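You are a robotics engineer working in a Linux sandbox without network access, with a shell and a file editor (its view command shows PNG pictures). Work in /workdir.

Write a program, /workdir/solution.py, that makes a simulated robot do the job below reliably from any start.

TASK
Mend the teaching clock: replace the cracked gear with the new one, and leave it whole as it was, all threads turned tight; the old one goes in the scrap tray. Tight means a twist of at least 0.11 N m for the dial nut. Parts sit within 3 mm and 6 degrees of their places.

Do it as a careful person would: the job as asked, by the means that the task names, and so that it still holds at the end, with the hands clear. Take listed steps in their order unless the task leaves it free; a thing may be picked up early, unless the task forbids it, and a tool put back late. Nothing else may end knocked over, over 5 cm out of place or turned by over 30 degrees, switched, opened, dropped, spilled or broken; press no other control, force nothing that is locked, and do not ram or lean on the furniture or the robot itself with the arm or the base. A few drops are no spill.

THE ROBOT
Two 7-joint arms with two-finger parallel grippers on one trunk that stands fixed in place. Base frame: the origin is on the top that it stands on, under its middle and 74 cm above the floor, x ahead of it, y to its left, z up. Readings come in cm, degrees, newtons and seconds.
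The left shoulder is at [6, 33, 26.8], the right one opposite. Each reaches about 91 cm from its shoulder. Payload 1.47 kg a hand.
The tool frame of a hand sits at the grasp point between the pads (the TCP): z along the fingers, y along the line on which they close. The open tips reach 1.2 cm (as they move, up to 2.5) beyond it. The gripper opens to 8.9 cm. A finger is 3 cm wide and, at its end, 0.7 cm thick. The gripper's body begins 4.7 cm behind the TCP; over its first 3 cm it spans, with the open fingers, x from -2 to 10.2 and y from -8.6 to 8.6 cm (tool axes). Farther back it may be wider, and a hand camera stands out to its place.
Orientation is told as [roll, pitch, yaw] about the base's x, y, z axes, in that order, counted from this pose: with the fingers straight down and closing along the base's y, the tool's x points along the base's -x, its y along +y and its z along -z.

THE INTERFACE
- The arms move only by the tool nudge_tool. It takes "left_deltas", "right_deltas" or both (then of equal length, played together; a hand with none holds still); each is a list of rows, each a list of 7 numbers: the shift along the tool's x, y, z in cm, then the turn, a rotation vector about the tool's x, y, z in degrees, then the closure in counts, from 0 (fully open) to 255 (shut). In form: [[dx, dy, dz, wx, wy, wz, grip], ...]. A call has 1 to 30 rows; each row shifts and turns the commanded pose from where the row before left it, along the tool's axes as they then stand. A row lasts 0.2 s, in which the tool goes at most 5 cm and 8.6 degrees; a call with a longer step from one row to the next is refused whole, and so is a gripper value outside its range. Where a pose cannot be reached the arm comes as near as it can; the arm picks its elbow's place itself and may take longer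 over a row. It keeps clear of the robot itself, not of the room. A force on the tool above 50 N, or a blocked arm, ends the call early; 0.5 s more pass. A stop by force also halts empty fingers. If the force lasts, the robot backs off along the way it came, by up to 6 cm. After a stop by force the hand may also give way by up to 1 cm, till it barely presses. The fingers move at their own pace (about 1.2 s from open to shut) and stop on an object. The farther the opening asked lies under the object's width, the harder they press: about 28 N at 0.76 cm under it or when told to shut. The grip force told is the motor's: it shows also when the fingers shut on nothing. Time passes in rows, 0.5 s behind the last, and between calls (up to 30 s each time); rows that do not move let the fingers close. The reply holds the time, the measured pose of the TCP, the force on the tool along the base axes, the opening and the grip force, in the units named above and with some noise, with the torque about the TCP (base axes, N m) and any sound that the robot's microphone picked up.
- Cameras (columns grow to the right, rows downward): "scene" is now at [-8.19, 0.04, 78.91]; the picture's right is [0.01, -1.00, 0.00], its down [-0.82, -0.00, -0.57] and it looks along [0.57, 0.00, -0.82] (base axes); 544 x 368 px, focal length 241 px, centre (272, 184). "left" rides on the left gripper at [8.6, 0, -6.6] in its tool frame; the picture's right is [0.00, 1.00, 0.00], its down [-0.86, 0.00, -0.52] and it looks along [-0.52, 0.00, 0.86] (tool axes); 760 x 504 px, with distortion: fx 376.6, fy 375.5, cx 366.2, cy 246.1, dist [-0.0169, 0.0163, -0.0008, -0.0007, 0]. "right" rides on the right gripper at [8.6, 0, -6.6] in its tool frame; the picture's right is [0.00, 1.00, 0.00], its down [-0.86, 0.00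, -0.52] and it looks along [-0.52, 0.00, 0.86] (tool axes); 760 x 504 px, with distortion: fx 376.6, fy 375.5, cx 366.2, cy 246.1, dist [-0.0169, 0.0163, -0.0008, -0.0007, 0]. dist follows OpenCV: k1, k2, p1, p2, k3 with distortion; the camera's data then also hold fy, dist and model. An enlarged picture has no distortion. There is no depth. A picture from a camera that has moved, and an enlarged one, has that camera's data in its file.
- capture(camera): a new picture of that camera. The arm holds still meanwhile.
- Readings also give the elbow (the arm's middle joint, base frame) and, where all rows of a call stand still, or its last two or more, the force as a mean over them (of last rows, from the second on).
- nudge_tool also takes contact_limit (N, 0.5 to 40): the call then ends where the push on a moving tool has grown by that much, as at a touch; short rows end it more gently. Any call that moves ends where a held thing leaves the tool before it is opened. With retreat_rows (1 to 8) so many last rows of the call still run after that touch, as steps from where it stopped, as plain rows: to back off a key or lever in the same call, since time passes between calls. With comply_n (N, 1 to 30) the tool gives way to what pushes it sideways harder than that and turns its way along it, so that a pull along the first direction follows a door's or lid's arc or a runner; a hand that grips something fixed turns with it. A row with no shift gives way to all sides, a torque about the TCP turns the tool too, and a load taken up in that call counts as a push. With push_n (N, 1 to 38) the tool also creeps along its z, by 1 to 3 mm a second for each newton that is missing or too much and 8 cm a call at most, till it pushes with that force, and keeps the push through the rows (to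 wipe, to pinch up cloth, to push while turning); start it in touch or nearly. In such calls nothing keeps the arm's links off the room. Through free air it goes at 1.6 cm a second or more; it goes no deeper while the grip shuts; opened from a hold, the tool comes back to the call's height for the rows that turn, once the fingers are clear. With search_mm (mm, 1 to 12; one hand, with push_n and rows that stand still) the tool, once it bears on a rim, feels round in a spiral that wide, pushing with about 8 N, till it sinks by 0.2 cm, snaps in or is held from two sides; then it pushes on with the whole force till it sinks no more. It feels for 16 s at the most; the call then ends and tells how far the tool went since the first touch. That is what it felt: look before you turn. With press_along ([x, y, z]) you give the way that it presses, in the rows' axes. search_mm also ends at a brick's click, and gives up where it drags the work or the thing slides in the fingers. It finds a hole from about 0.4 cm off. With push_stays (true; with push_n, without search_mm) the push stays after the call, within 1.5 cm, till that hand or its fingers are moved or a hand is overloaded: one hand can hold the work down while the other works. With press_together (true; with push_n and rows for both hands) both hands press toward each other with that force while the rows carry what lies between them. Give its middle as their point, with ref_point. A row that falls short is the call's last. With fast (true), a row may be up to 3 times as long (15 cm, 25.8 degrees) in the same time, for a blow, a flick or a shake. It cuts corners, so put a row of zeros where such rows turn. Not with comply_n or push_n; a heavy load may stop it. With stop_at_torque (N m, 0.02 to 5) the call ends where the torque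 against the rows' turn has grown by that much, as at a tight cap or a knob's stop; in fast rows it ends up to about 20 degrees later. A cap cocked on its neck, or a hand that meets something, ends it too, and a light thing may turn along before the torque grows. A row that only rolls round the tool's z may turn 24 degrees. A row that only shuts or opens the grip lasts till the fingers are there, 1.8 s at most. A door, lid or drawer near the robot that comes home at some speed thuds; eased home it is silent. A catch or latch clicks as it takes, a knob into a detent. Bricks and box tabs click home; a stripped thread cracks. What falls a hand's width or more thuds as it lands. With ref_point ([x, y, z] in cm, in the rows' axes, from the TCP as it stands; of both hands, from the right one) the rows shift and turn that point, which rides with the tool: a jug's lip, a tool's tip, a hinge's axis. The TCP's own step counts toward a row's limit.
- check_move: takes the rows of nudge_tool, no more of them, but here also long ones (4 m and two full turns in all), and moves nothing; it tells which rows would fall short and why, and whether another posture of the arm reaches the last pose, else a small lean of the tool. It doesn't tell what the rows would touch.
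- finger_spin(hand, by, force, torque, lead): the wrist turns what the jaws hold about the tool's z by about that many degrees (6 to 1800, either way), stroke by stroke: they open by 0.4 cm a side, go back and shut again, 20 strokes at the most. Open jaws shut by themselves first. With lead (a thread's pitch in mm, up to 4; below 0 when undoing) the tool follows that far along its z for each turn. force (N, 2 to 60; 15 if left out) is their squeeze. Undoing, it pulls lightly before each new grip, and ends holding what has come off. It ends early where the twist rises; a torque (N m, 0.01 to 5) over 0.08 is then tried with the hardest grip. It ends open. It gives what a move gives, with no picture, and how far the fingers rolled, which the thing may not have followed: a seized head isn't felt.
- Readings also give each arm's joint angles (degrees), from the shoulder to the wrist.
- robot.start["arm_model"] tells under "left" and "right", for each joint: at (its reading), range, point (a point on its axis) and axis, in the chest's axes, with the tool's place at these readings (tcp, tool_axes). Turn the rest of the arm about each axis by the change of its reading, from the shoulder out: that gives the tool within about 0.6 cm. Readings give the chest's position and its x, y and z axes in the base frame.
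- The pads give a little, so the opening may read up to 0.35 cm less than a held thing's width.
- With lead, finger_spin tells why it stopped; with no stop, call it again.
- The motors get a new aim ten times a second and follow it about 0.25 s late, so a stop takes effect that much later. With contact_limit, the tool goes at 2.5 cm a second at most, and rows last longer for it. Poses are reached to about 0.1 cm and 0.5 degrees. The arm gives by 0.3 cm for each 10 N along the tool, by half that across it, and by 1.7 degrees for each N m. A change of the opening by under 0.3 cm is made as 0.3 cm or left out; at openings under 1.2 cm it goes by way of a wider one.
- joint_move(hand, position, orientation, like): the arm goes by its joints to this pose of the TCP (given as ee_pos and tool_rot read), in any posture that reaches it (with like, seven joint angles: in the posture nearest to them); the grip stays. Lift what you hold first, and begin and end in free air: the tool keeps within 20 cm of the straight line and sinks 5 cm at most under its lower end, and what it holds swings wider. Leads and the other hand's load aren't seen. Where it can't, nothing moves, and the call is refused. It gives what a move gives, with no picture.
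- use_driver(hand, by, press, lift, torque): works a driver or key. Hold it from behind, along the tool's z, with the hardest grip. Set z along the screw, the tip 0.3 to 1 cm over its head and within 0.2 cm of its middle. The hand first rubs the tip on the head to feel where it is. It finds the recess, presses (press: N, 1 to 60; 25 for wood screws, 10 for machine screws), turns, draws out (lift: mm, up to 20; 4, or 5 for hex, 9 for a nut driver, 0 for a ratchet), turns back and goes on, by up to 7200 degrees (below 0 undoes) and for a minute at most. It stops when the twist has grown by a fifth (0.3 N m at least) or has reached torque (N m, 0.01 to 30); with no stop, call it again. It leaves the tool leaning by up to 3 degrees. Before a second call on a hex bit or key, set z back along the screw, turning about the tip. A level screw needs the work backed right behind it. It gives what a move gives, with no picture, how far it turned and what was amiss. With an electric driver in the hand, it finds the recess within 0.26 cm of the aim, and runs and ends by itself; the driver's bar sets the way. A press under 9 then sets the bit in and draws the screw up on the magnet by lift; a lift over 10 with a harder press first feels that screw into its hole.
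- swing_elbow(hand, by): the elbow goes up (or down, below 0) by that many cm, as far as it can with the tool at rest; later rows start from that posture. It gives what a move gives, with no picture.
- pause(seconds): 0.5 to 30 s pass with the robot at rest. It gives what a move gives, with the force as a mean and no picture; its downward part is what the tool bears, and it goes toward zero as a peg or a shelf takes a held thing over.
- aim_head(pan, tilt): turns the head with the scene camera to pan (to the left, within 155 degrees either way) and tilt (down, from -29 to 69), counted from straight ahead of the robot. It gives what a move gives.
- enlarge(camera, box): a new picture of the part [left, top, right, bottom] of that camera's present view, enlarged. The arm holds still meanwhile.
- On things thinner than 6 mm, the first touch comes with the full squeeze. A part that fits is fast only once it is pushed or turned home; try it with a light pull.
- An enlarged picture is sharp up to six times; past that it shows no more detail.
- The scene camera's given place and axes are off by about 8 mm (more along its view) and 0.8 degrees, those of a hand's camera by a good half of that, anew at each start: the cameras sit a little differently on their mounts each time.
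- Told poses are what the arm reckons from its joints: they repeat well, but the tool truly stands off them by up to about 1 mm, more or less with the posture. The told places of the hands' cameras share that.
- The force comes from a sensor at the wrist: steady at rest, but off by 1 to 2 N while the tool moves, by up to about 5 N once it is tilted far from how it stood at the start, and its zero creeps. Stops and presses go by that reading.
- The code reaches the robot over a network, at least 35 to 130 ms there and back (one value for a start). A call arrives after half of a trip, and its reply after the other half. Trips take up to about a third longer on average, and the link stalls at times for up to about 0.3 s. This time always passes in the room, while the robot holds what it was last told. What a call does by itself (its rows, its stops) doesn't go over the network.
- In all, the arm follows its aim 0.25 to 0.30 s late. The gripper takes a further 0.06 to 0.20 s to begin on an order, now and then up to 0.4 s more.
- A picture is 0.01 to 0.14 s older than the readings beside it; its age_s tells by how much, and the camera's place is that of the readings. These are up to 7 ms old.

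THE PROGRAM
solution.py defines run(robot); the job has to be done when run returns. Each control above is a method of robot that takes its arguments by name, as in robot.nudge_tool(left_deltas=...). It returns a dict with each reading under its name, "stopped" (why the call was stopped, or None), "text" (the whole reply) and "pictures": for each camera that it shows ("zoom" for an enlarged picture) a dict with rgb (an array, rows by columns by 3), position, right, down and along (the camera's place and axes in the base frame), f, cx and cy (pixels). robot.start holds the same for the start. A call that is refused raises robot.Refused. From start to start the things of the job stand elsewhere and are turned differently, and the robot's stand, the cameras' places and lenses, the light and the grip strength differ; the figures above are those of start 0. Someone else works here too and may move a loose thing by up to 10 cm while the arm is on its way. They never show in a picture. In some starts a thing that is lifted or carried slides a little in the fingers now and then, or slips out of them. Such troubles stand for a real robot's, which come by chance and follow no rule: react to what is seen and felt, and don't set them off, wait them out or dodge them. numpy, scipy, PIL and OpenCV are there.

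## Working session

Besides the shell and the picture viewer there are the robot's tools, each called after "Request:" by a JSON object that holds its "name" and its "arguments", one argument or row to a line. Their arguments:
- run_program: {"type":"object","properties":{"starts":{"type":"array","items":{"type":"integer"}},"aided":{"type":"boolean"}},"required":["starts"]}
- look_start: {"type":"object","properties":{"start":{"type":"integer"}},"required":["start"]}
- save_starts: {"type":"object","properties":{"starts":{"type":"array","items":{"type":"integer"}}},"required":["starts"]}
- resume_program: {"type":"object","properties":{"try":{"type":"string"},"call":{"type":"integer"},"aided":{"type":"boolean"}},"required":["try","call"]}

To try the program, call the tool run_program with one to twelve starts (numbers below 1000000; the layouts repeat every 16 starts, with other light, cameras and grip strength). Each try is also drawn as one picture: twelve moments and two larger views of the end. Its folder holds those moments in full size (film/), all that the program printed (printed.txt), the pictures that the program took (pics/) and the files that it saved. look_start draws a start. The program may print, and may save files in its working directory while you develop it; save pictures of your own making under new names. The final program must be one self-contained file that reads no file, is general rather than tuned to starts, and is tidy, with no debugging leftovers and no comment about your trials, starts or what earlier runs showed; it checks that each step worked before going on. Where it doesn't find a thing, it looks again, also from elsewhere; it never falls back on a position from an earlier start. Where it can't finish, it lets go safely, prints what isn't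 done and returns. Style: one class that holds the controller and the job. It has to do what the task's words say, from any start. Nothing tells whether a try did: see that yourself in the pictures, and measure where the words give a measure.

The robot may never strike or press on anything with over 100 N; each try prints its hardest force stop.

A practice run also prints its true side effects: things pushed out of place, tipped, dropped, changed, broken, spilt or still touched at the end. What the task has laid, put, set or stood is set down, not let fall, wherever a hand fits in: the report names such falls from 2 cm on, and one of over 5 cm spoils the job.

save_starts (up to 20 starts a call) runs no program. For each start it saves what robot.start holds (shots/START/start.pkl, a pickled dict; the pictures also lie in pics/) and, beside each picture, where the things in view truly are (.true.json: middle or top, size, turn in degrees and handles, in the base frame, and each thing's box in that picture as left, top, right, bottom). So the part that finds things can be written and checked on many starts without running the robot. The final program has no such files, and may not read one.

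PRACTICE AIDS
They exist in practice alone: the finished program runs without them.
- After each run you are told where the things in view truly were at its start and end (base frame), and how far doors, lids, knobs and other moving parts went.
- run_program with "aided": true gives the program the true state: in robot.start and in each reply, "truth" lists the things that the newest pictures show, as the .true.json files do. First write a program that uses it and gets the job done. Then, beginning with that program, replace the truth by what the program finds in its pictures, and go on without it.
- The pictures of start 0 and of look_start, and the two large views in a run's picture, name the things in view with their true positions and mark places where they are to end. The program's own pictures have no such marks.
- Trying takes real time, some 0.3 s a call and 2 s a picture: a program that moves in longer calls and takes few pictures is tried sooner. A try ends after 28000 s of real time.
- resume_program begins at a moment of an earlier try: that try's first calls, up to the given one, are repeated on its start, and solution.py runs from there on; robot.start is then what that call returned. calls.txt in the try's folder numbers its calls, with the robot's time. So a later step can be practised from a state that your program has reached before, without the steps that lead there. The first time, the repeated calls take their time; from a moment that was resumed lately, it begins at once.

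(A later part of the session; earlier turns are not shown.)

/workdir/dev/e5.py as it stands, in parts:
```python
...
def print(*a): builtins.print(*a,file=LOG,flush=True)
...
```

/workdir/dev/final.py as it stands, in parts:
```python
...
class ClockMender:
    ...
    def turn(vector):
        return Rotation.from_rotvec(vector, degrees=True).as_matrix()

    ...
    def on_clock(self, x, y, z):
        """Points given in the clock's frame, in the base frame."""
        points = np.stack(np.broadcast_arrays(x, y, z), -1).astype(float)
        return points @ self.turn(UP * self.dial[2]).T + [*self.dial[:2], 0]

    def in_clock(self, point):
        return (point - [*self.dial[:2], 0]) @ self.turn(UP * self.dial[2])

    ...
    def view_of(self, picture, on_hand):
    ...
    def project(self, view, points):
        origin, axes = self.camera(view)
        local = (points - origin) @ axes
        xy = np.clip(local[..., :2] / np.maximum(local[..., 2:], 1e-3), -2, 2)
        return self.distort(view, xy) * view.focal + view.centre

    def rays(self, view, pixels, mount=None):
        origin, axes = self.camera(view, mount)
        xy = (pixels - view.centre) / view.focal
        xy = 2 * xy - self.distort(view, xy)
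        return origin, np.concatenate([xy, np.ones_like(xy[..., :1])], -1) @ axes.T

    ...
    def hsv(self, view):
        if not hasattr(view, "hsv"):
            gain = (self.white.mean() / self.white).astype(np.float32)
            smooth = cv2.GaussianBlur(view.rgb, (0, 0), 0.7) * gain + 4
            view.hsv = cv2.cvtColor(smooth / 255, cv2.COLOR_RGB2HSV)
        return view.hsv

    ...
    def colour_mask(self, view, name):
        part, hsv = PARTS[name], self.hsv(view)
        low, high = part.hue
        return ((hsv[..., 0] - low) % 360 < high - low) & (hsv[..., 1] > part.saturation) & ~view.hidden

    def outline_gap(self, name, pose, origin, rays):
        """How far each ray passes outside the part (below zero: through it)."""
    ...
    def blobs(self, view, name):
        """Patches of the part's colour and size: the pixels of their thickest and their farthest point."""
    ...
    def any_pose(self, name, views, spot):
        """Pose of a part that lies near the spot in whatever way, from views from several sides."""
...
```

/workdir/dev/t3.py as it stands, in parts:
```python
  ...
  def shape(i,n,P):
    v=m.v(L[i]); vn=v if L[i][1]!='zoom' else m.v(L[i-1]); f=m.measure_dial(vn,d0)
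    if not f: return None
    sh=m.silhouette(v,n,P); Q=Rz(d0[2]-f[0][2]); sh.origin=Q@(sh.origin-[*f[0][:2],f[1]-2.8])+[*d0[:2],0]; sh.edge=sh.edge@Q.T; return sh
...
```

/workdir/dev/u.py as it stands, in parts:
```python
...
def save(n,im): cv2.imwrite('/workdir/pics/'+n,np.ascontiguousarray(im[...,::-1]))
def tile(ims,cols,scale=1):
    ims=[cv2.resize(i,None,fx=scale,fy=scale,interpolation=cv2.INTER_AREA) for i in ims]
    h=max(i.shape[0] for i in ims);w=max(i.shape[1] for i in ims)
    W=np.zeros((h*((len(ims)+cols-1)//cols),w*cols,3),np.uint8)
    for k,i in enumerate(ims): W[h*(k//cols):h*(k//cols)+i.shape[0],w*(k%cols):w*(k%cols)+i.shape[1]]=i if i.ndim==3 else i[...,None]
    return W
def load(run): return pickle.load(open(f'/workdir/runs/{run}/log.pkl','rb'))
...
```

View /workdir/pics/a.png

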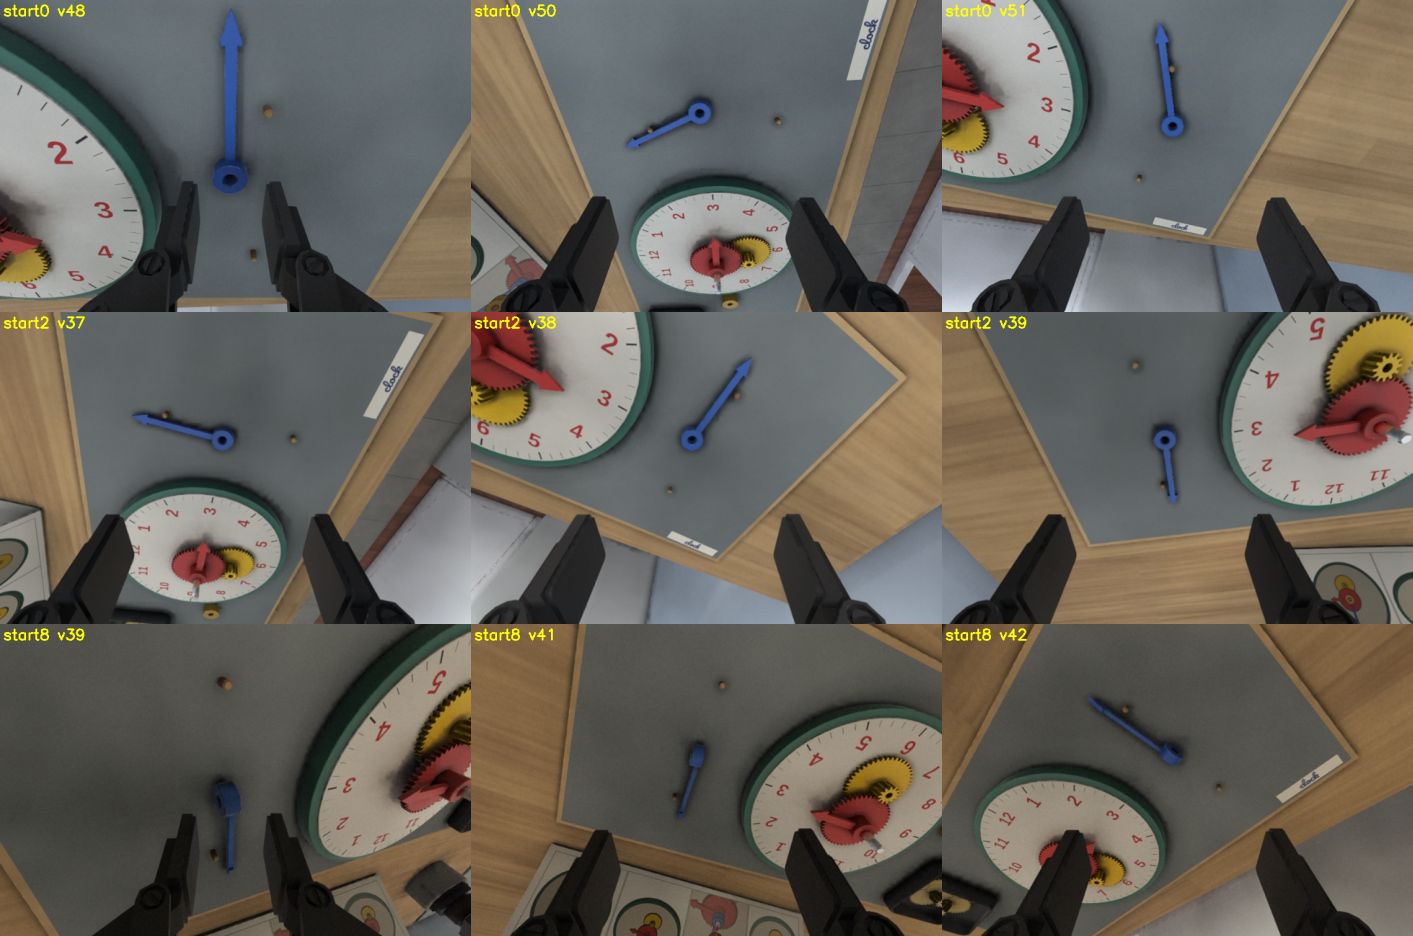

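```bash
cd /workdir; sed -n '/slide_on(minute/,/check_clock None/p' runs/011_start0/log.txt | cut -c1-175 | sed 's/q3,5,7 \[[^]]*\]//' | head -32; sed -n '/screw_on()/,$p' runs/011_start3/log.txt | sed 's/q3,5,7 \[[^]]*\]//' | cut -c1-150 | grep -v 'n1  ' | tail -42
```

```text
 > t=295 #233 slide_on(minute hand)
  . #234 t=297.0 n6  <0.03 0.00 13.17|179.7 -0.1 90.0> roll 97 F[-0.2, -0.7, 0.1] Mz 0.00 op 2.20   
  > t=297 #234 line_up(arr)
   = check_hold() (v39,True) hold [-0.    0.01  2.65] [0.8 0.7 0.8] at <0.06 0.00 10.52|0.5 -0.8 89.1>
   = follow_dial(v39) None dial [46.57 -5.91 40.74]
   . #237 t=298.2 n1  <-0.04 0.01 12.89|179.3 1.0 91.1> roll 98 F[-0.4, -0.7, 0.4] Mz 0.01 op 2.20   
   . #238 t=299.0 n1  <-0.07 0.03 11.19|179.4 0.3 91.0> roll 98 F[-0.2, -0.5, 0.4] Mz 0.00 op 2.20   
   = check_hold() (v41,True) hold [-0.04  0.07  2.62] [1.3 1.  0.6] at <0.03 -0.02 8.57|0.7 -0.7 90.3>
   = follow_dial(v41) None dial [46.62 -5.95 40.75]
   . #241 t=300.0 n1  <-0.12 0.09 11.21|178.6 1.0 90.4> roll 97 F[-0.1, -0.4, 0.5] Mz 0.00 op 2.20   
  = line_up True
  . #242 t=304.5 n19 cont=4 <-0.06 0.08 8.60|178.6 1.0 90.4> roll 97 F[-0.6, -0.3, 0.9] Mz 0.00 op 2.20  STOP the force on the tool changed by as mu 
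 = slide_on True
 . #243 t=305.7 n1  <-0.06 0.08 8.60|178.6 1.0 90.4> roll 97 F[-0.6, -0.3, 0.5] Mz 0.01 op 3.48   
 . #244 t=306.7 n2  <-0.11 0.07 11.44|178.5 1.0 90.4> roll 98 F[-0.1, -0.1, 0.4] Mz 0.00 op 3.48   
 > t=307 #244 check_clock()
  = follow_dial(v43) None dial [46.59 -5.94 40.72]
  = look_for(new gear,v43,<-0.00 -4.20 2.80|0.0 0.0 0.0>,(0.04,0.04,0.40,1.50)) (<0.00 -4.20 2.76|-0.1 -0.4 -0.0>,0.79)
  = look_for(hour hand,v43,<0.00 0.00 3.82|0.0 0.0 -0.2>,(0.04,0.04,0.40,1.50)) (<0.03 -0.04 3.85|2.9 0.5 1.2>,0.92)
  = look_for(minute hand,v43,<0.00 0.00 5.98|0.0 4.0 90.0>,(0.04,0.04,0.40,1.50)) (<-0.02 -0.01 6.06|0.5 4.3 85.7>,0.87)
 = check_clock None misfits {'minute hand'}
  . #245 t=329.8 n13  <0.07 -0.07 9.84|180.0 -0.2 -34.2> roll 145 F[-0.1, 0.3, -0.2] Mz -0.02 op 4.08   
  . #248 t=337.3 n13 stop=0.07 <-0.08 -0.12 9.99|179.9 0.1 35.8> roll -145 F[3.3, 1.4, -0.4] Mz 0.01 op 2.59   
  . #250 t=341.9 n13  <-0.02 0.08 9.93|-179.9 0.0 -34.0> roll 145 F[-0.3, -0.1, -0.1] Mz -0.01 op 4.00   
  . #253 t=348.4 n13 stop=0.07 <-0.02 -0.09 10.02|-179.9 0.2 35.5> roll -145 F[-1.7, 0.2, 2.9] Mz 0.01 op 2.80   
  . #255 t=352.8 n13  <-0.04 -0.07 9.96|179.6 0.0 -33.7> roll 145 F[-0.3, 0.3, -0.2] Mz -0.01 op 4.00   
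  . #258 t=358.6 n13 stop=0.07 <-0.02 -0.08 9.97|180.0 0.1 35.6> roll -145 F[2.5, 0.8, 1.9] Mz 0.01 op 2.59   
  . #260 t=363.0 n13  <-0.01 0.01 9.86|-179.9 0.2 -34.3> roll 145 F[-0.1, 0.3, -0.1] Mz 0.00 op 4.00   
  . #263 t=369.8 n13 stop=0.07 <-0.04 -0.07 9.97|-179.9 0.2 35.6> roll -145 F[2.8, 0.4, -0.2] Mz 0.01 op 2.80   
  . #265 t=374.2 n13  <0.02 -0.04 9.93|180.0 -0.2 -33.9> roll 145 F[0.0, 0.3, -0.1] Mz -0.01 op 4.00   
  . #268 t=385.3 n29 stop=0.07 <0.01 -0.04 9.95|180.0 0.0 35.6> roll -145 F[3.1, 2.2, -0.1] Mz 0.01 op 2.59   
  . #270 t=389.7 n13  <0.02 0.03 10.04|180.0 0.2 -33.8> roll 145 F[0.1, 0.4, -0.2] Mz -0.01 op 4.00   
  . #273 t=394.5 n29 stop=0.07 <0.04 -0.01 10.05|179.9 0.2 -121.1> roll 58 F[-0.2, 0.6, -0.1] Mz -0.13 op 2.80  STOP the torque grew by the amount ask
  > t=394 #273 tighten()
   . #277 t=398.3 n2  <0.04 -0.01 9.93|179.9 0.2 -119.3> roll 60 F[-0.4, 0.6, 0.0] Mz -0.01 op 4.00   
   . #279 t=401.5 n3  <0.04 0.02 9.90|-179.9 0.3 -122.1> roll 57 F[0.0, 0.1, -0.4] Mz 0.13 op 2.80   
   . #280 t=402.7 n3  <0.04 0.01 9.90|-179.9 0.3 -125.0> roll 54 F[0.9, -0.5, -3.2] Mz 0.11 op 2.80   
   . #281 t=403.9 n3  <0.04 0.01 9.90|-179.9 0.3 -128.0> roll 51 F[0.4, -0.2, -3.3] Mz 0.16 op 2.80   
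   . #282 t=405.1 n3  <0.04 0.03 9.91|-179.8 -0.2 -130.8> roll 48 F[-0.8, 3.0, -2.8] Mz 0.14 op 2.80   
   . #283 t=406.3 n3  <0.04 0.01 9.93|-179.8 -0.2 -134.2> roll 45 F[-0.4, 0.8, -0.5] Mz 0.11 op 2.75   
   . #284 t=407.5 n3  <0.02 0.01 9.94|-179.6 0.1 -137.1> roll 42 F[-0.6, 2.8, -0.3] Mz 0.08 op 2.75   
   . #285 t=408.7 n3  <0.04 0.01 9.95|-179.9 0.1 -140.2> roll 39 F[-0.7, 3.1, 0.1] Mz 0.03 op 2.72   
   . #286 t=409.9 n3  <0.04 0.01 9.96|-179.8 0.2 -143.0> roll 36 F[-0.6, 3.6, -0.4] Mz 0.01 op 2.72   
   . #287 t=411.1 n3  <0.05 0.01 9.97|-179.9 0.2 -146.3> roll 33 F[-0.1, 3.6, -0.4] Mz -0.08 op 2.64   
   . #288 t=412.3 n3  <0.06 -0.02 9.97|-179.9 0.3 -149.2> roll 30 F[-0.3, 3.2, -0.4] Mz -0.02 op 2.59   
   . #289 t=413.5 n3  <0.04 -0.02 9.98|-179.8 0.4 -151.7> roll 27 F[-0.8, 3.2, -0.3] Mz 0.17 op 2.59   
   . #290 t=414.8 n3  <0.05 -0.02 9.98|-179.8 0.4 -154.8> roll 24 F[-1.3, 3.2, -0.2] Mz 0.18 op 2.59   
   . #291 t=415.9 n3  <0.05 -0.02 9.98|-179.8 0.2 -157.7> roll 21 F[-1.0, 3.3, -0.2] Mz 0.18 op 2.59   
   . #292 t=417.2 n3  <0.01 -0.04 9.98|-179.9 0.1 -160.4> roll 19 F[-0.8, 2.8, -0.4] Mz 0.47 op 2.64   
  = tighten True twist 0.480
 = screw_on True
 . #294 t=420.2 n2  <-0.03 0.03 12.73|-179.9 0.1 -161.4> roll 18 F[-0.3, 0.3, -0.2] Mz 0.01 op 3.97   
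 > t=420 #294 check_clock()
  = follow_dial(v45) None dial [ 39.98   2.15 136.89]
  = look_for(new gear,v45,<-0.00 -4.20 2.80|0.0 0.0 0.0>,(0.04,0.04,0.40,1.50)) (<0.02 -4.23 2.76|0.6 2.3 0.0>,0.99)
  = look_for(hour hand,v45,<0.00 0.00 3.82|0.0 0.0 0.8>,(0.04,0.04,0.40,1.50)) (<0.01 0.02 3.76|-0.8 0.3 -0.4>,0.95)
  = look_for(minute hand,v45,<0.00 0.00 5.98|0.0 4.0 89.7>,(0.04,0.04,0.40,1.50)) (<-0.00 -0.03 5.96|-0.7 2.6 88.4>,0.82)
  = look_for(dial nut,v45,<0.00 0.00 7.20|0.0 0.0 0.0>,(0.04,0.04,0.40,1.50)) (<-0.01 -0.03 7.21|-0.6 -1.0 0.0>,0.92)
 = check_clock None misfits set()
> t=420 #295 withdraw()
 . #297 t=422.6 n2  <-0.09 -0.05 15.50|-179.9 0.1 -161.3> roll 18 F[-0.6, 0.4, -0.3] Mz -0.01 op 4.56   
 . #298 t=424.2 n5  <-0.09 -0.04 28.07|-179.9 0.1 -161.3> roll 18 F[-0.6, 0.5, -0.4] Mz -0.02 op 4.51   
wall 1505
```

```bash
cd /workdir; sed -n '1,/unscrew/p' runs/011_start8/log.txt | cut -c1-170; sed -n '/slide_on(new/,/check_clock None/p' runs/011_start0/log.txt | sed 's/q3,5,7 \[[^]]*\]//' | cut -c1-150
```

```text
> t=0 #0 find_clock()
= find_clock None dial [44.82  3.06 49.47]
> t=0 #1 choose_arm()
 . #2 t=1.7 n5  <-20.87 -31.15 42.11|179.9 0.1 130.4> roll 180 F[0.2, -0.2, 0.0] Mz 0.00 op 8.87 q3,5,7 [ -80.  -38. -154.]  
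 . #3 t=2.7 n2  <-23.98 -27.41 45.90|180.0 0.2 130.3> roll 180 F[0.3, -0.3, 0.0] Mz 0.00 op 8.87 q3,5,7 [ -69.  -34. -153.]  
> t=3 #3 survey()
 . #4 t=6.2 n0  <-0.03 0.02 34.96|179.9 -0.1 -87.0> roll 0 F[-0.1, 0.3, 0.0] Mz 0.01 op 8.87 q3,5,7 [-6.  0. -0.]  
 . #6 t=9.8 n15  <10.13 -2.05 23.02|-179.8 -0.2 33.8> roll 110 F[-0.2, -0.1, 0.2] Mz 0.01 op 4.08 q3,5,7 [-14.   3. 108.]  
 . #8 t=13.9 n17  <-10.14 -1.88 22.97|-179.8 -0.4 -108.9> roll -10 F[0.1, 0.2, 0.0] Mz 0.01 op 4.08 q3,5,7 [ 7. -1. -9.]  
 . #10 t=17.5 n15  <0.02 0.12 16.05|179.6 -0.3 127.9> roll -145 F[0.1, -0.2, 0.1] Mz 0.01 op 4.08 q3,5,7 [   5.   -1. -144.]  
 = calibrate((v2,v3,v4,v5)) True dial [44.84  2.17 49.56] mount [-0.28 -0.28 -0.79  0.59  0.24  0.35]
 = find_tray((v2,v3,v4,v5)) [ 23.18 -10.91   1.2 ]
> t=18 #11 put_away(dial nut)
 > t=18 #11 unscrew()
 > t=213 #151 slide_on(new gear)
  . #152 t=214.6 n7  <0.01 -4.25 13.13|-179.7 -0.4 -60.1> roll -48 F[-0.3, -0.7, 0.1] Mz -0.01 op 1.60   
  > t=215 #152 line_up(arr)
   = check_hold() (v23,True) hold [-0.    0.06  3.34] [  0.9  -1.2 -59.9] at <-0.02 -4.29 9.79|1.1 0.1 -0.1>
   = follow_dial(v23) None dial [46.53 -6.   40.75]
   . #155 t=215.6 n1  <0.04 -4.09 12.82|179.7 -1.3 -59.8> roll -48 F[-0.5, -0.3, 0.1] Mz -0.01 op 1.60   
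   . #156 t=216.6 n2  <0.05 -4.10 8.01|179.8 -1.4 -59.9> roll -48 F[-0.3, -0.7, -0.3] Mz 0.00 op 1.60   
   . #157 t=217.4 n1  <-0.04 -4.17 7.97|179.8 -1.3 -59.9> roll -48 F[0.0, -0.7, -0.3] Mz 0.00 op 1.60   
   . #158 t=218.1 n1  <0.04 -4.08 7.97|179.8 -1.3 -59.9> roll -48 F[0.2, -0.5, -0.2] Mz -0.01 op 1.60   
   = check_hold() (v25,True) hold [-0.03  0.03  3.33] [  1.   -1.2 -59.9] at <0.02 -4.14 4.64|0.2 0.0 0.0>
   = follow_dial(v25) None dial [46.54 -5.99 40.75]
   . #161 t=219.3 n1  <0.02 -4.08 7.97|179.8 -1.3 -59.8> roll -48 F[0.1, -0.5, -0.2] Mz -0.01 op 1.60   
   . #162 t=220.2 n1  <-0.00 -4.13 7.95|179.9 -1.7 -60.2> roll -48 F[-0.5, -0.2, 0.3] Mz -0.01 op 1.60   
  = line_up True
  . #163 t=222.0 n14 cont=4 <0.00 -4.11 7.51|179.9 -1.8 -60.2> roll -48 F[-0.4, -0.7, 0.0] Mz 0.00 op 1.60  STOP the force on the tool changed by as m
  . #164 t=222.7 n1  <0.05 -4.12 7.89|179.9 -1.8 -60.2> roll -48 F[-0.3, -0.9, 0.0] Mz 0.01 op 1.60   
  > t=223 #164 line_up(arr)
   = check_hold() (v27,True) hold [-0.06  0.05  3.32] [  1.6  -1.  -59.5] at <0.02 -4.19 4.57|0.2 -0.7 -0.7>
   = follow_dial(v27) None dial [46.53 -6.   40.75]
   . #167 t=223.8 n1  <-0.01 -4.17 7.94|178.8 -1.6 -59.2> roll -47 F[-0.1, -0.4, -0.1] Mz 0.00 op 1.60   
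   . #168 t=224.5 n1  <0.06 -4.12 8.05|179.3 -1.5 -59.2> roll -47 F[0.0, -0.5, 0.0] Mz -0.01 op 1.60   
  = line_up True
  . #169 t=226.2 n14 cont=4 <0.12 -4.11 7.58|179.2 -1.4 -59.2> roll -47 F[-0.5, -0.7, 0.1] Mz -0.01 op 1.60  STOP the force on the tool changed by as 
  . #170 t=226.9 n1  <0.16 -4.13 7.96|179.3 -1.5 -59.2> roll -47 F[-0.3, -0.4, 0.2] Mz -0.01 op 1.60   
  > t=227 #170 line_up(arr)
   = check_hold() (v29,True) hold [-0.03  0.04  3.3 ] [  1.   -1.1 -59.8] at <0.12 -4.22 4.66|-0.3 0.2 0.6>
   = follow_dial(v29) None dial [46.56 -5.99 40.76]
   . #173 t=228.0 n1  <-0.02 -4.15 7.93|179.8 -1.3 -60.2> roll -48 F[-0.2, -1.0, -0.4] Mz 0.00 op 1.60   
   . #174 t=228.8 n1  <0.04 -4.05 7.92|179.8 -1.3 -60.2> roll -48 F[-0.4, -0.8, -0.2] Mz -0.01 op 1.60   
   . #175 t=229.5 n1  <0.05 -4.18 8.02|179.3 -1.5 -59.7> roll -48 F[0.1, -0.4, -0.3] Mz -0.01 op 1.60   
   . #176 t=230.3 n1  <-0.04 -4.15 7.90|179.8 -1.3 -59.7> roll -48 F[0.1, -0.5, 0.0] Mz 0.00 op 1.60   
   . #177 t=231.1 n1  <0.05 -4.03 8.01|179.8 -1.3 -59.6> roll -48 F[0.0, -0.5, 0.0] Mz -0.01 op 1.60   
   . #178 t=231.9 n1  <0.11 -4.21 7.93|179.5 -1.5 -60.0> roll -48 F[-0.5, -0.5, 0.1] Mz 0.01 op 1.60   
  = line_up True
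  . #179 t=233.3 n14 cont=4 <0.09 -4.19 7.59|179.4 -1.4 -60.0> roll -48 F[-0.9, -1.0, 0.5] Mz 0.00 op 1.60  STOP the force on the tool changed by as m
  . #180 t=236.9 n3 push=7sear=3 <-0.04 -4.17 6.11|-179.8 -1.4 -60.0> roll -48 F[-0.7, -0.7, 1.1] Mz -0.01 op 1.60  STOP it sank and bears again, or i
  . #181 t=238.0 n2 cont=4 <-0.02 -4.16 6.11|-179.8 -1.4 -60.0> roll -48 F[-0.3, -0.6, 0.7] Mz -0.01 op 1.60  STOP the force on the tool changed by as
 = slide_on True
 . #182 t=239.2 n1  <-0.02 -4.16 6.10|-179.8 -1.4 -60.0> roll -48 F[-0.1, -0.5, 0.2] Mz -0.01 op 2.92   
 . #183 t=240.2 n2  <-0.07 -4.07 8.93|-179.8 -1.4 -60.0> roll -48 F[-0.4, -0.5, 0.5] Mz -0.01 op 2.92   
 > t=240 #183 check_clock()
  = follow_dial(v31) None dial [46.55 -6.02 40.72]
  = look_for(new gear,v31,<-0.00 -4.20 2.80|0.0 0.0 0.0>,(0.04,0.04,0.40,1.50)) (<-0.01 -4.17 2.78|-1.9 -1.6 0.0>,0.99)
 = check_clock None misfits set()
```

```bash
cd /workdir/dev; export OMP_NUM_THREADS=1; cat > n0.py <<'E'
from u import *
import sys,time,types
S=types.ModuleType('S'); exec(open('/workdir/dev/final.py').read(),S.__dict__)
class V(S.ClockMender):
    def __init__(s,run):
        s.L=load(run); st=int(run.split('start')[1])%16
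        S.ClockMender.__init__(s,types.SimpleNamespace(start=pickle.load(open(f'/workdir/shots/{st}/start.pkl','rb'))))
    def tool(s): return s._t
    def reading(s,k): return s._o
    def v(s,i):
        l=s.L[i]; s._t=l['tool']; s._o=l['opening']; s.dial=l['dial']; s.mount=l['mount']; s.white=l['white']; s.hand=l['hand']
        return s.view_of(l['picture'],l['on_hand'])
    def f(s,x):
        e=Rot.from_matrix(s.turn(-S.UP*s.dial[2])@x[1]).as_euler('xyz',degrees=True)
        return "<%.2f %.2f %.2f|%.0f %.1f %.0f>"%(*s.in_clock(x[0]),*e)
    def tr(s,i,n):
        t=[t for t in (s.L[i]['truth'] or []) if t['name']==n and 'centre' in t]
        return t[0] if t else None
    def draw(s,v,n,pose,col=(255,255,0),im=None):
        im=v.rgb.astype(np.uint8).copy() if im is None else im
        r,c=np.mgrid[:im.shape[0],:im.shape[1]].reshape(2,-1); o,d=s.rays(v,np.c_[c,r].astype(float))
        m=(s.outline_gap(n,pose,o,d)<0).reshape(im.shape[:2]).astype(np.uint8)
        im[(cv2.dilate(m,np.ones((3,3)))-m)>0]=col; return im
E
cat > n1.py <<'E'
from n0 import *
ims=[]
for run,ix in (('011_start0',(50,51,52)),('011_start2',(37,38,39)),('011_start8',(41,42,43))):
    m=V(run); vs=[m.v(i) for i in ix]; n=S.MINUTE; print(m.tr(ix[0],n))
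    fit=m.fit; res=[]
    def g(*a,**k):
        r=fit(*a,**k); print('  ',m.f(a[2]),m.f(r[0]),round(r[1],3)); return r
    m.fit=g
    b=m.blobs(vs[0],n)[0]; t=time.time(); p,sc=m.any_pose(n,vs,b.spot); print(time.time()-t)
    for v in vs:
        c=m.project(v,p[0]+p[1][:,0]*4).astype(int); im=m.draw(v,n,p); ims.append(cv2.getRectSubPix(im,(230,200),tuple(map(float,c))))
save('a.png',tile(ims,3,2))
E
python n1.py
```

```text
{'name': 'minute hand', 'centre': [57.7, 9.5, 1.1], 'size': [10.3, 2.2, 1.1], 'yaw': 155.0, 'tilt': 176, 'foot_top_z': [0.2, 2.1]}
   <20.13 0.83 1.08|-0 2.3 114> <20.10 0.82 0.94|3 -2.6 114> 0.827
   <20.12 0.87 2.15|180 2.3 114> <20.13 0.85 1.97|-177 3.8 114> 0.834
   <19.85 0.71 1.18|35 2.3 114> <20.09 0.83 0.93|3 -2.9 114> 0.824
   <20.41 0.96 1.18|-35 2.3 114> <20.09 0.83 0.93|3 -2.9 114> 0.823
   <19.84 0.74 2.05|145 2.3 114> <20.13 0.85 1.97|-177 3.8 114> 0.834
   <20.40 0.99 2.05|-145 2.3 114> <20.13 0.85 1.97|-177 3.8 114> 0.834
   <19.64 0.63 1.62|90 2.3 114> <19.62 0.69 1.76|85 3.3 114> 0.661
0.7610666751861572
{'name': 'minute hand', 'centre': [68.6, -17.7, 1.1], 'size': [10.3, 2.2, 1.1], 'yaw': 86.0, 'tilt': 176, 'foot_top_z': [0.2, 2.1]}
   <17.20 0.21 0.97|0 3.5 87> <17.24 0.15 0.97|-3 0.7 87> 0.839
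   <17.21 0.28 2.04|180 3.5 87> <17.20 0.24 1.91|-180 3.9 87> 0.85
   <16.90 0.23 1.07|35 3.5 87> <17.24 0.14 0.98|-2 0.8 87> 0.84
   <17.51 0.20 1.07|-35 3.5 87> <17.25 0.14 0.98|-3 0.8 87> 0.839
   <16.90 0.29 1.94|145 3.5 87> <17.20 0.24 1.91|180 3.9 87> 0.849
   <17.51 0.26 1.94|-145 3.5 87> <17.20 0.24 1.91|-180 3.9 87> 0.849
   <16.67 0.27 1.51|90 3.5 87> <16.78 0.14 1.18|94 1.9 87> 0.686
0.7696075439453125
{'name': 'minute hand', 'centre': [53.4, 18.2, 1.6], 'size': [10.3, 2.2, 1.1], 'yaw': 145.0, 'tilt': 90, 'foot_top_z': [0.2, 3.1]}
   <18.10 -0.08 1.39|0 5.0 97> <17.79 -0.12 1.51|20 3.1 96> 0.81
   <18.09 0.01 2.45|180 5.0 97> <18.00 0.01 2.25|-171 5.3 96> 0.774
   <17.80 -0.11 1.48|35 5.0 97> <17.79 -0.11 1.52|22 2.7 96> 0.82
   <18.41 -0.04 1.48|-35 5.0 97> <17.80 -0.11 1.49|18 3.0 96> 0.808
   <17.79 -0.04 2.36|145 5.0 97> <17.69 -0.09 2.18|132 4.1 96> 0.83
   <18.40 0.04 2.36|-145 5.0 97> <17.91 0.03 2.40|-172 5.6 96> 0.773
   <17.57 -0.10 1.92|90 5.0 97> <17.60 -0.12 1.88|90 3.4 96> 0.795
0.8306326866149902
```

View /workdir/pics/a.png

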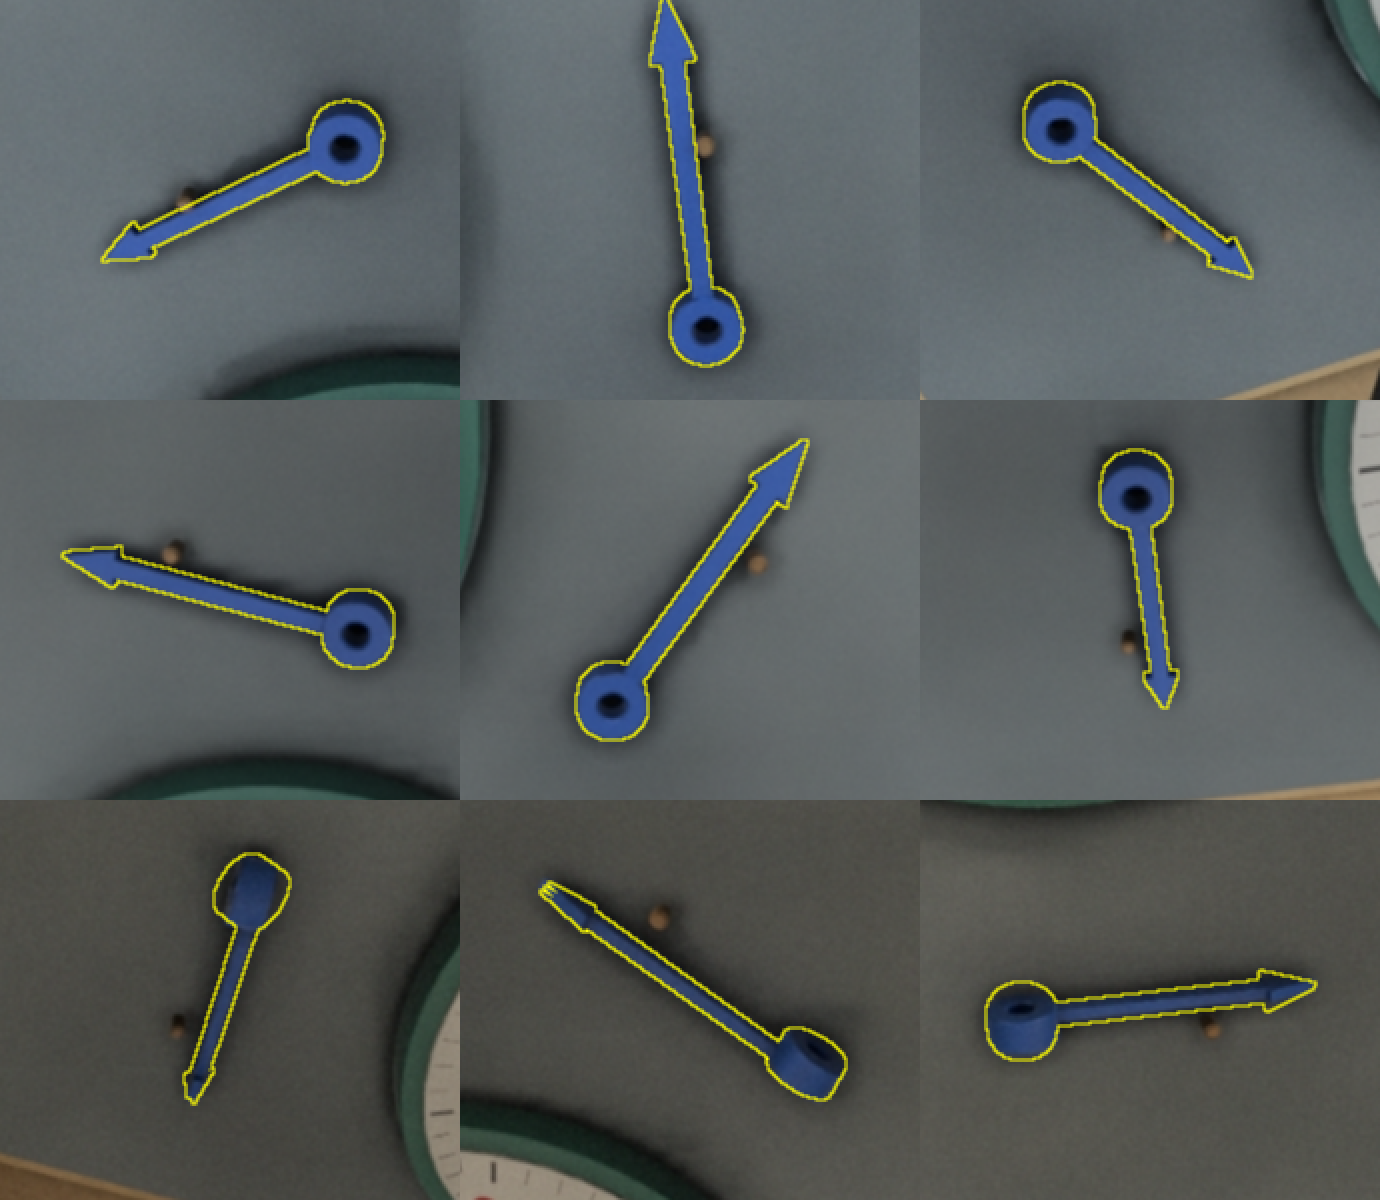

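```bash
cd /workdir/dev; export OMP_NUM_THREADS=1; cat > n2.py <<'E'
from n0 import *
ims=[];m=V('011_start8'); n=S.MINUTE
for i in (39,41,42,43):
    v=m.v(i); P=m.on_clock(17.6,-.1,1.88); R=Rz(m.dial[2]+96)@m.turn([0,3.4,0])@m.turn([90,0,0])
    c=tuple(map(float,m.project(v,P+R[:,0]*1.5).round())); M=m.colour_mask(v,n); h=m.hsv(v)
    for im in (np.clip(v.rgb*2.2,0,255).astype(np.uint8),np.dstack([M*255]*3).astype(np.uint8),np.dstack([np.clip(h[...,1]*330,0,255)]*3).astype(np.uint8)):
        ims.append(cv2.resize(cv2.getRectSubPix(m.draw(v,n,(P,R),im=im,col=(255,120,0)),(110,110),c),None,fx=3,fy=3,interpolation=cv2.INTER_NEAREST))
save('a.png',tile([ims[j*3+k] for k in range(3) for j in range(4)],4,1)); print(m.white)
E
python n2.py; python - <<'E'
import pickle
s=pickle.load(open('/workdir/shots/2/start.pkl','rb'))
for h in ('left','right'):
    a=s['arm_model'][h]
    for k,v in a.items(): print(h,k,v)
E
```

```text
[160.201 149.318 132.15 ]
left at [24.54, 6.3, 13.86, 87.07, -1.52, 86.81, -141.56]
left range [[-175.0, 175.0], [-116.0, 118.0], [-175.0, 175.0], [-3.0, 181.0], [-175.0, 175.0], [-95.0, 178.0], [-175.0, 175.0]]
left point [[6.0, 33.0, 0.0], [6.0, 33.0, 0.0], [8.92, 31.67, 29.13], [13.01, 28.42, 28.57], [40.27, 7.07, 34.4], [40.27, 7.07, 34.4], [46.23, 2.35, 24.7]]
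left axis [[0.0, 0.0, -1.0], [0.4153, 0.9097, 0.0], [-0.0998, 0.0456, -0.994], [0.6199, 0.7843, -0.0263], [-0.7824, 0.6203, 0.0556], [0.6212, 0.7836, 0.0002], [-0.0002, -0.0001, 1.0]]
left slides [False, False, False, False, False, False, False]
left tcp [46.23, 2.35, 9.72]
left tool_axes [[-1.0, -0.0006, -0.0002], [-0.0006, 1.0, 0.0001], [0.0002, 0.0001, -1.0]]
right at [-59.56, -30.14, 40.89, 121.99, 19.5, 82.27, 154.55]
right range [[-175.0, 175.0], [-116.0, 118.0], [-175.0, 175.0], [-3.0, 181.0], [-175.0, 175.0], [-95.0, 178.0], [-175.0, 175.0]]
right point [[6.0, -33.0, 0.0], [6.0, -33.0, 0.0], [-1.45, -20.32, 25.34], [3.25, -21.53, 27.34], [35.89, -34.23, 29.91], [35.89, -34.23, 29.91], [42.74, -37.48, 20.2]]
right axis [[0.0, 0.0, 1.0], [0.8622, 0.5066, 0.0], [-0.2544, 0.4329, 0.8648], [0.3649, 0.8711, -0.3287], [0.8944, -0.4261, -0.1363], [0.4304, 0.9027, 0.0022], [-0.0007, 0.0027, -1.0]]
right slides [False, False, False, False, False, False, False]
right tcp [42.73, -37.44, 5.22]
right tool_axes [[-1.0, 0.0007, 0.0007], [0.0007, 1.0, 0.0027], [-0.0007, 0.0027, -1.0]]
```

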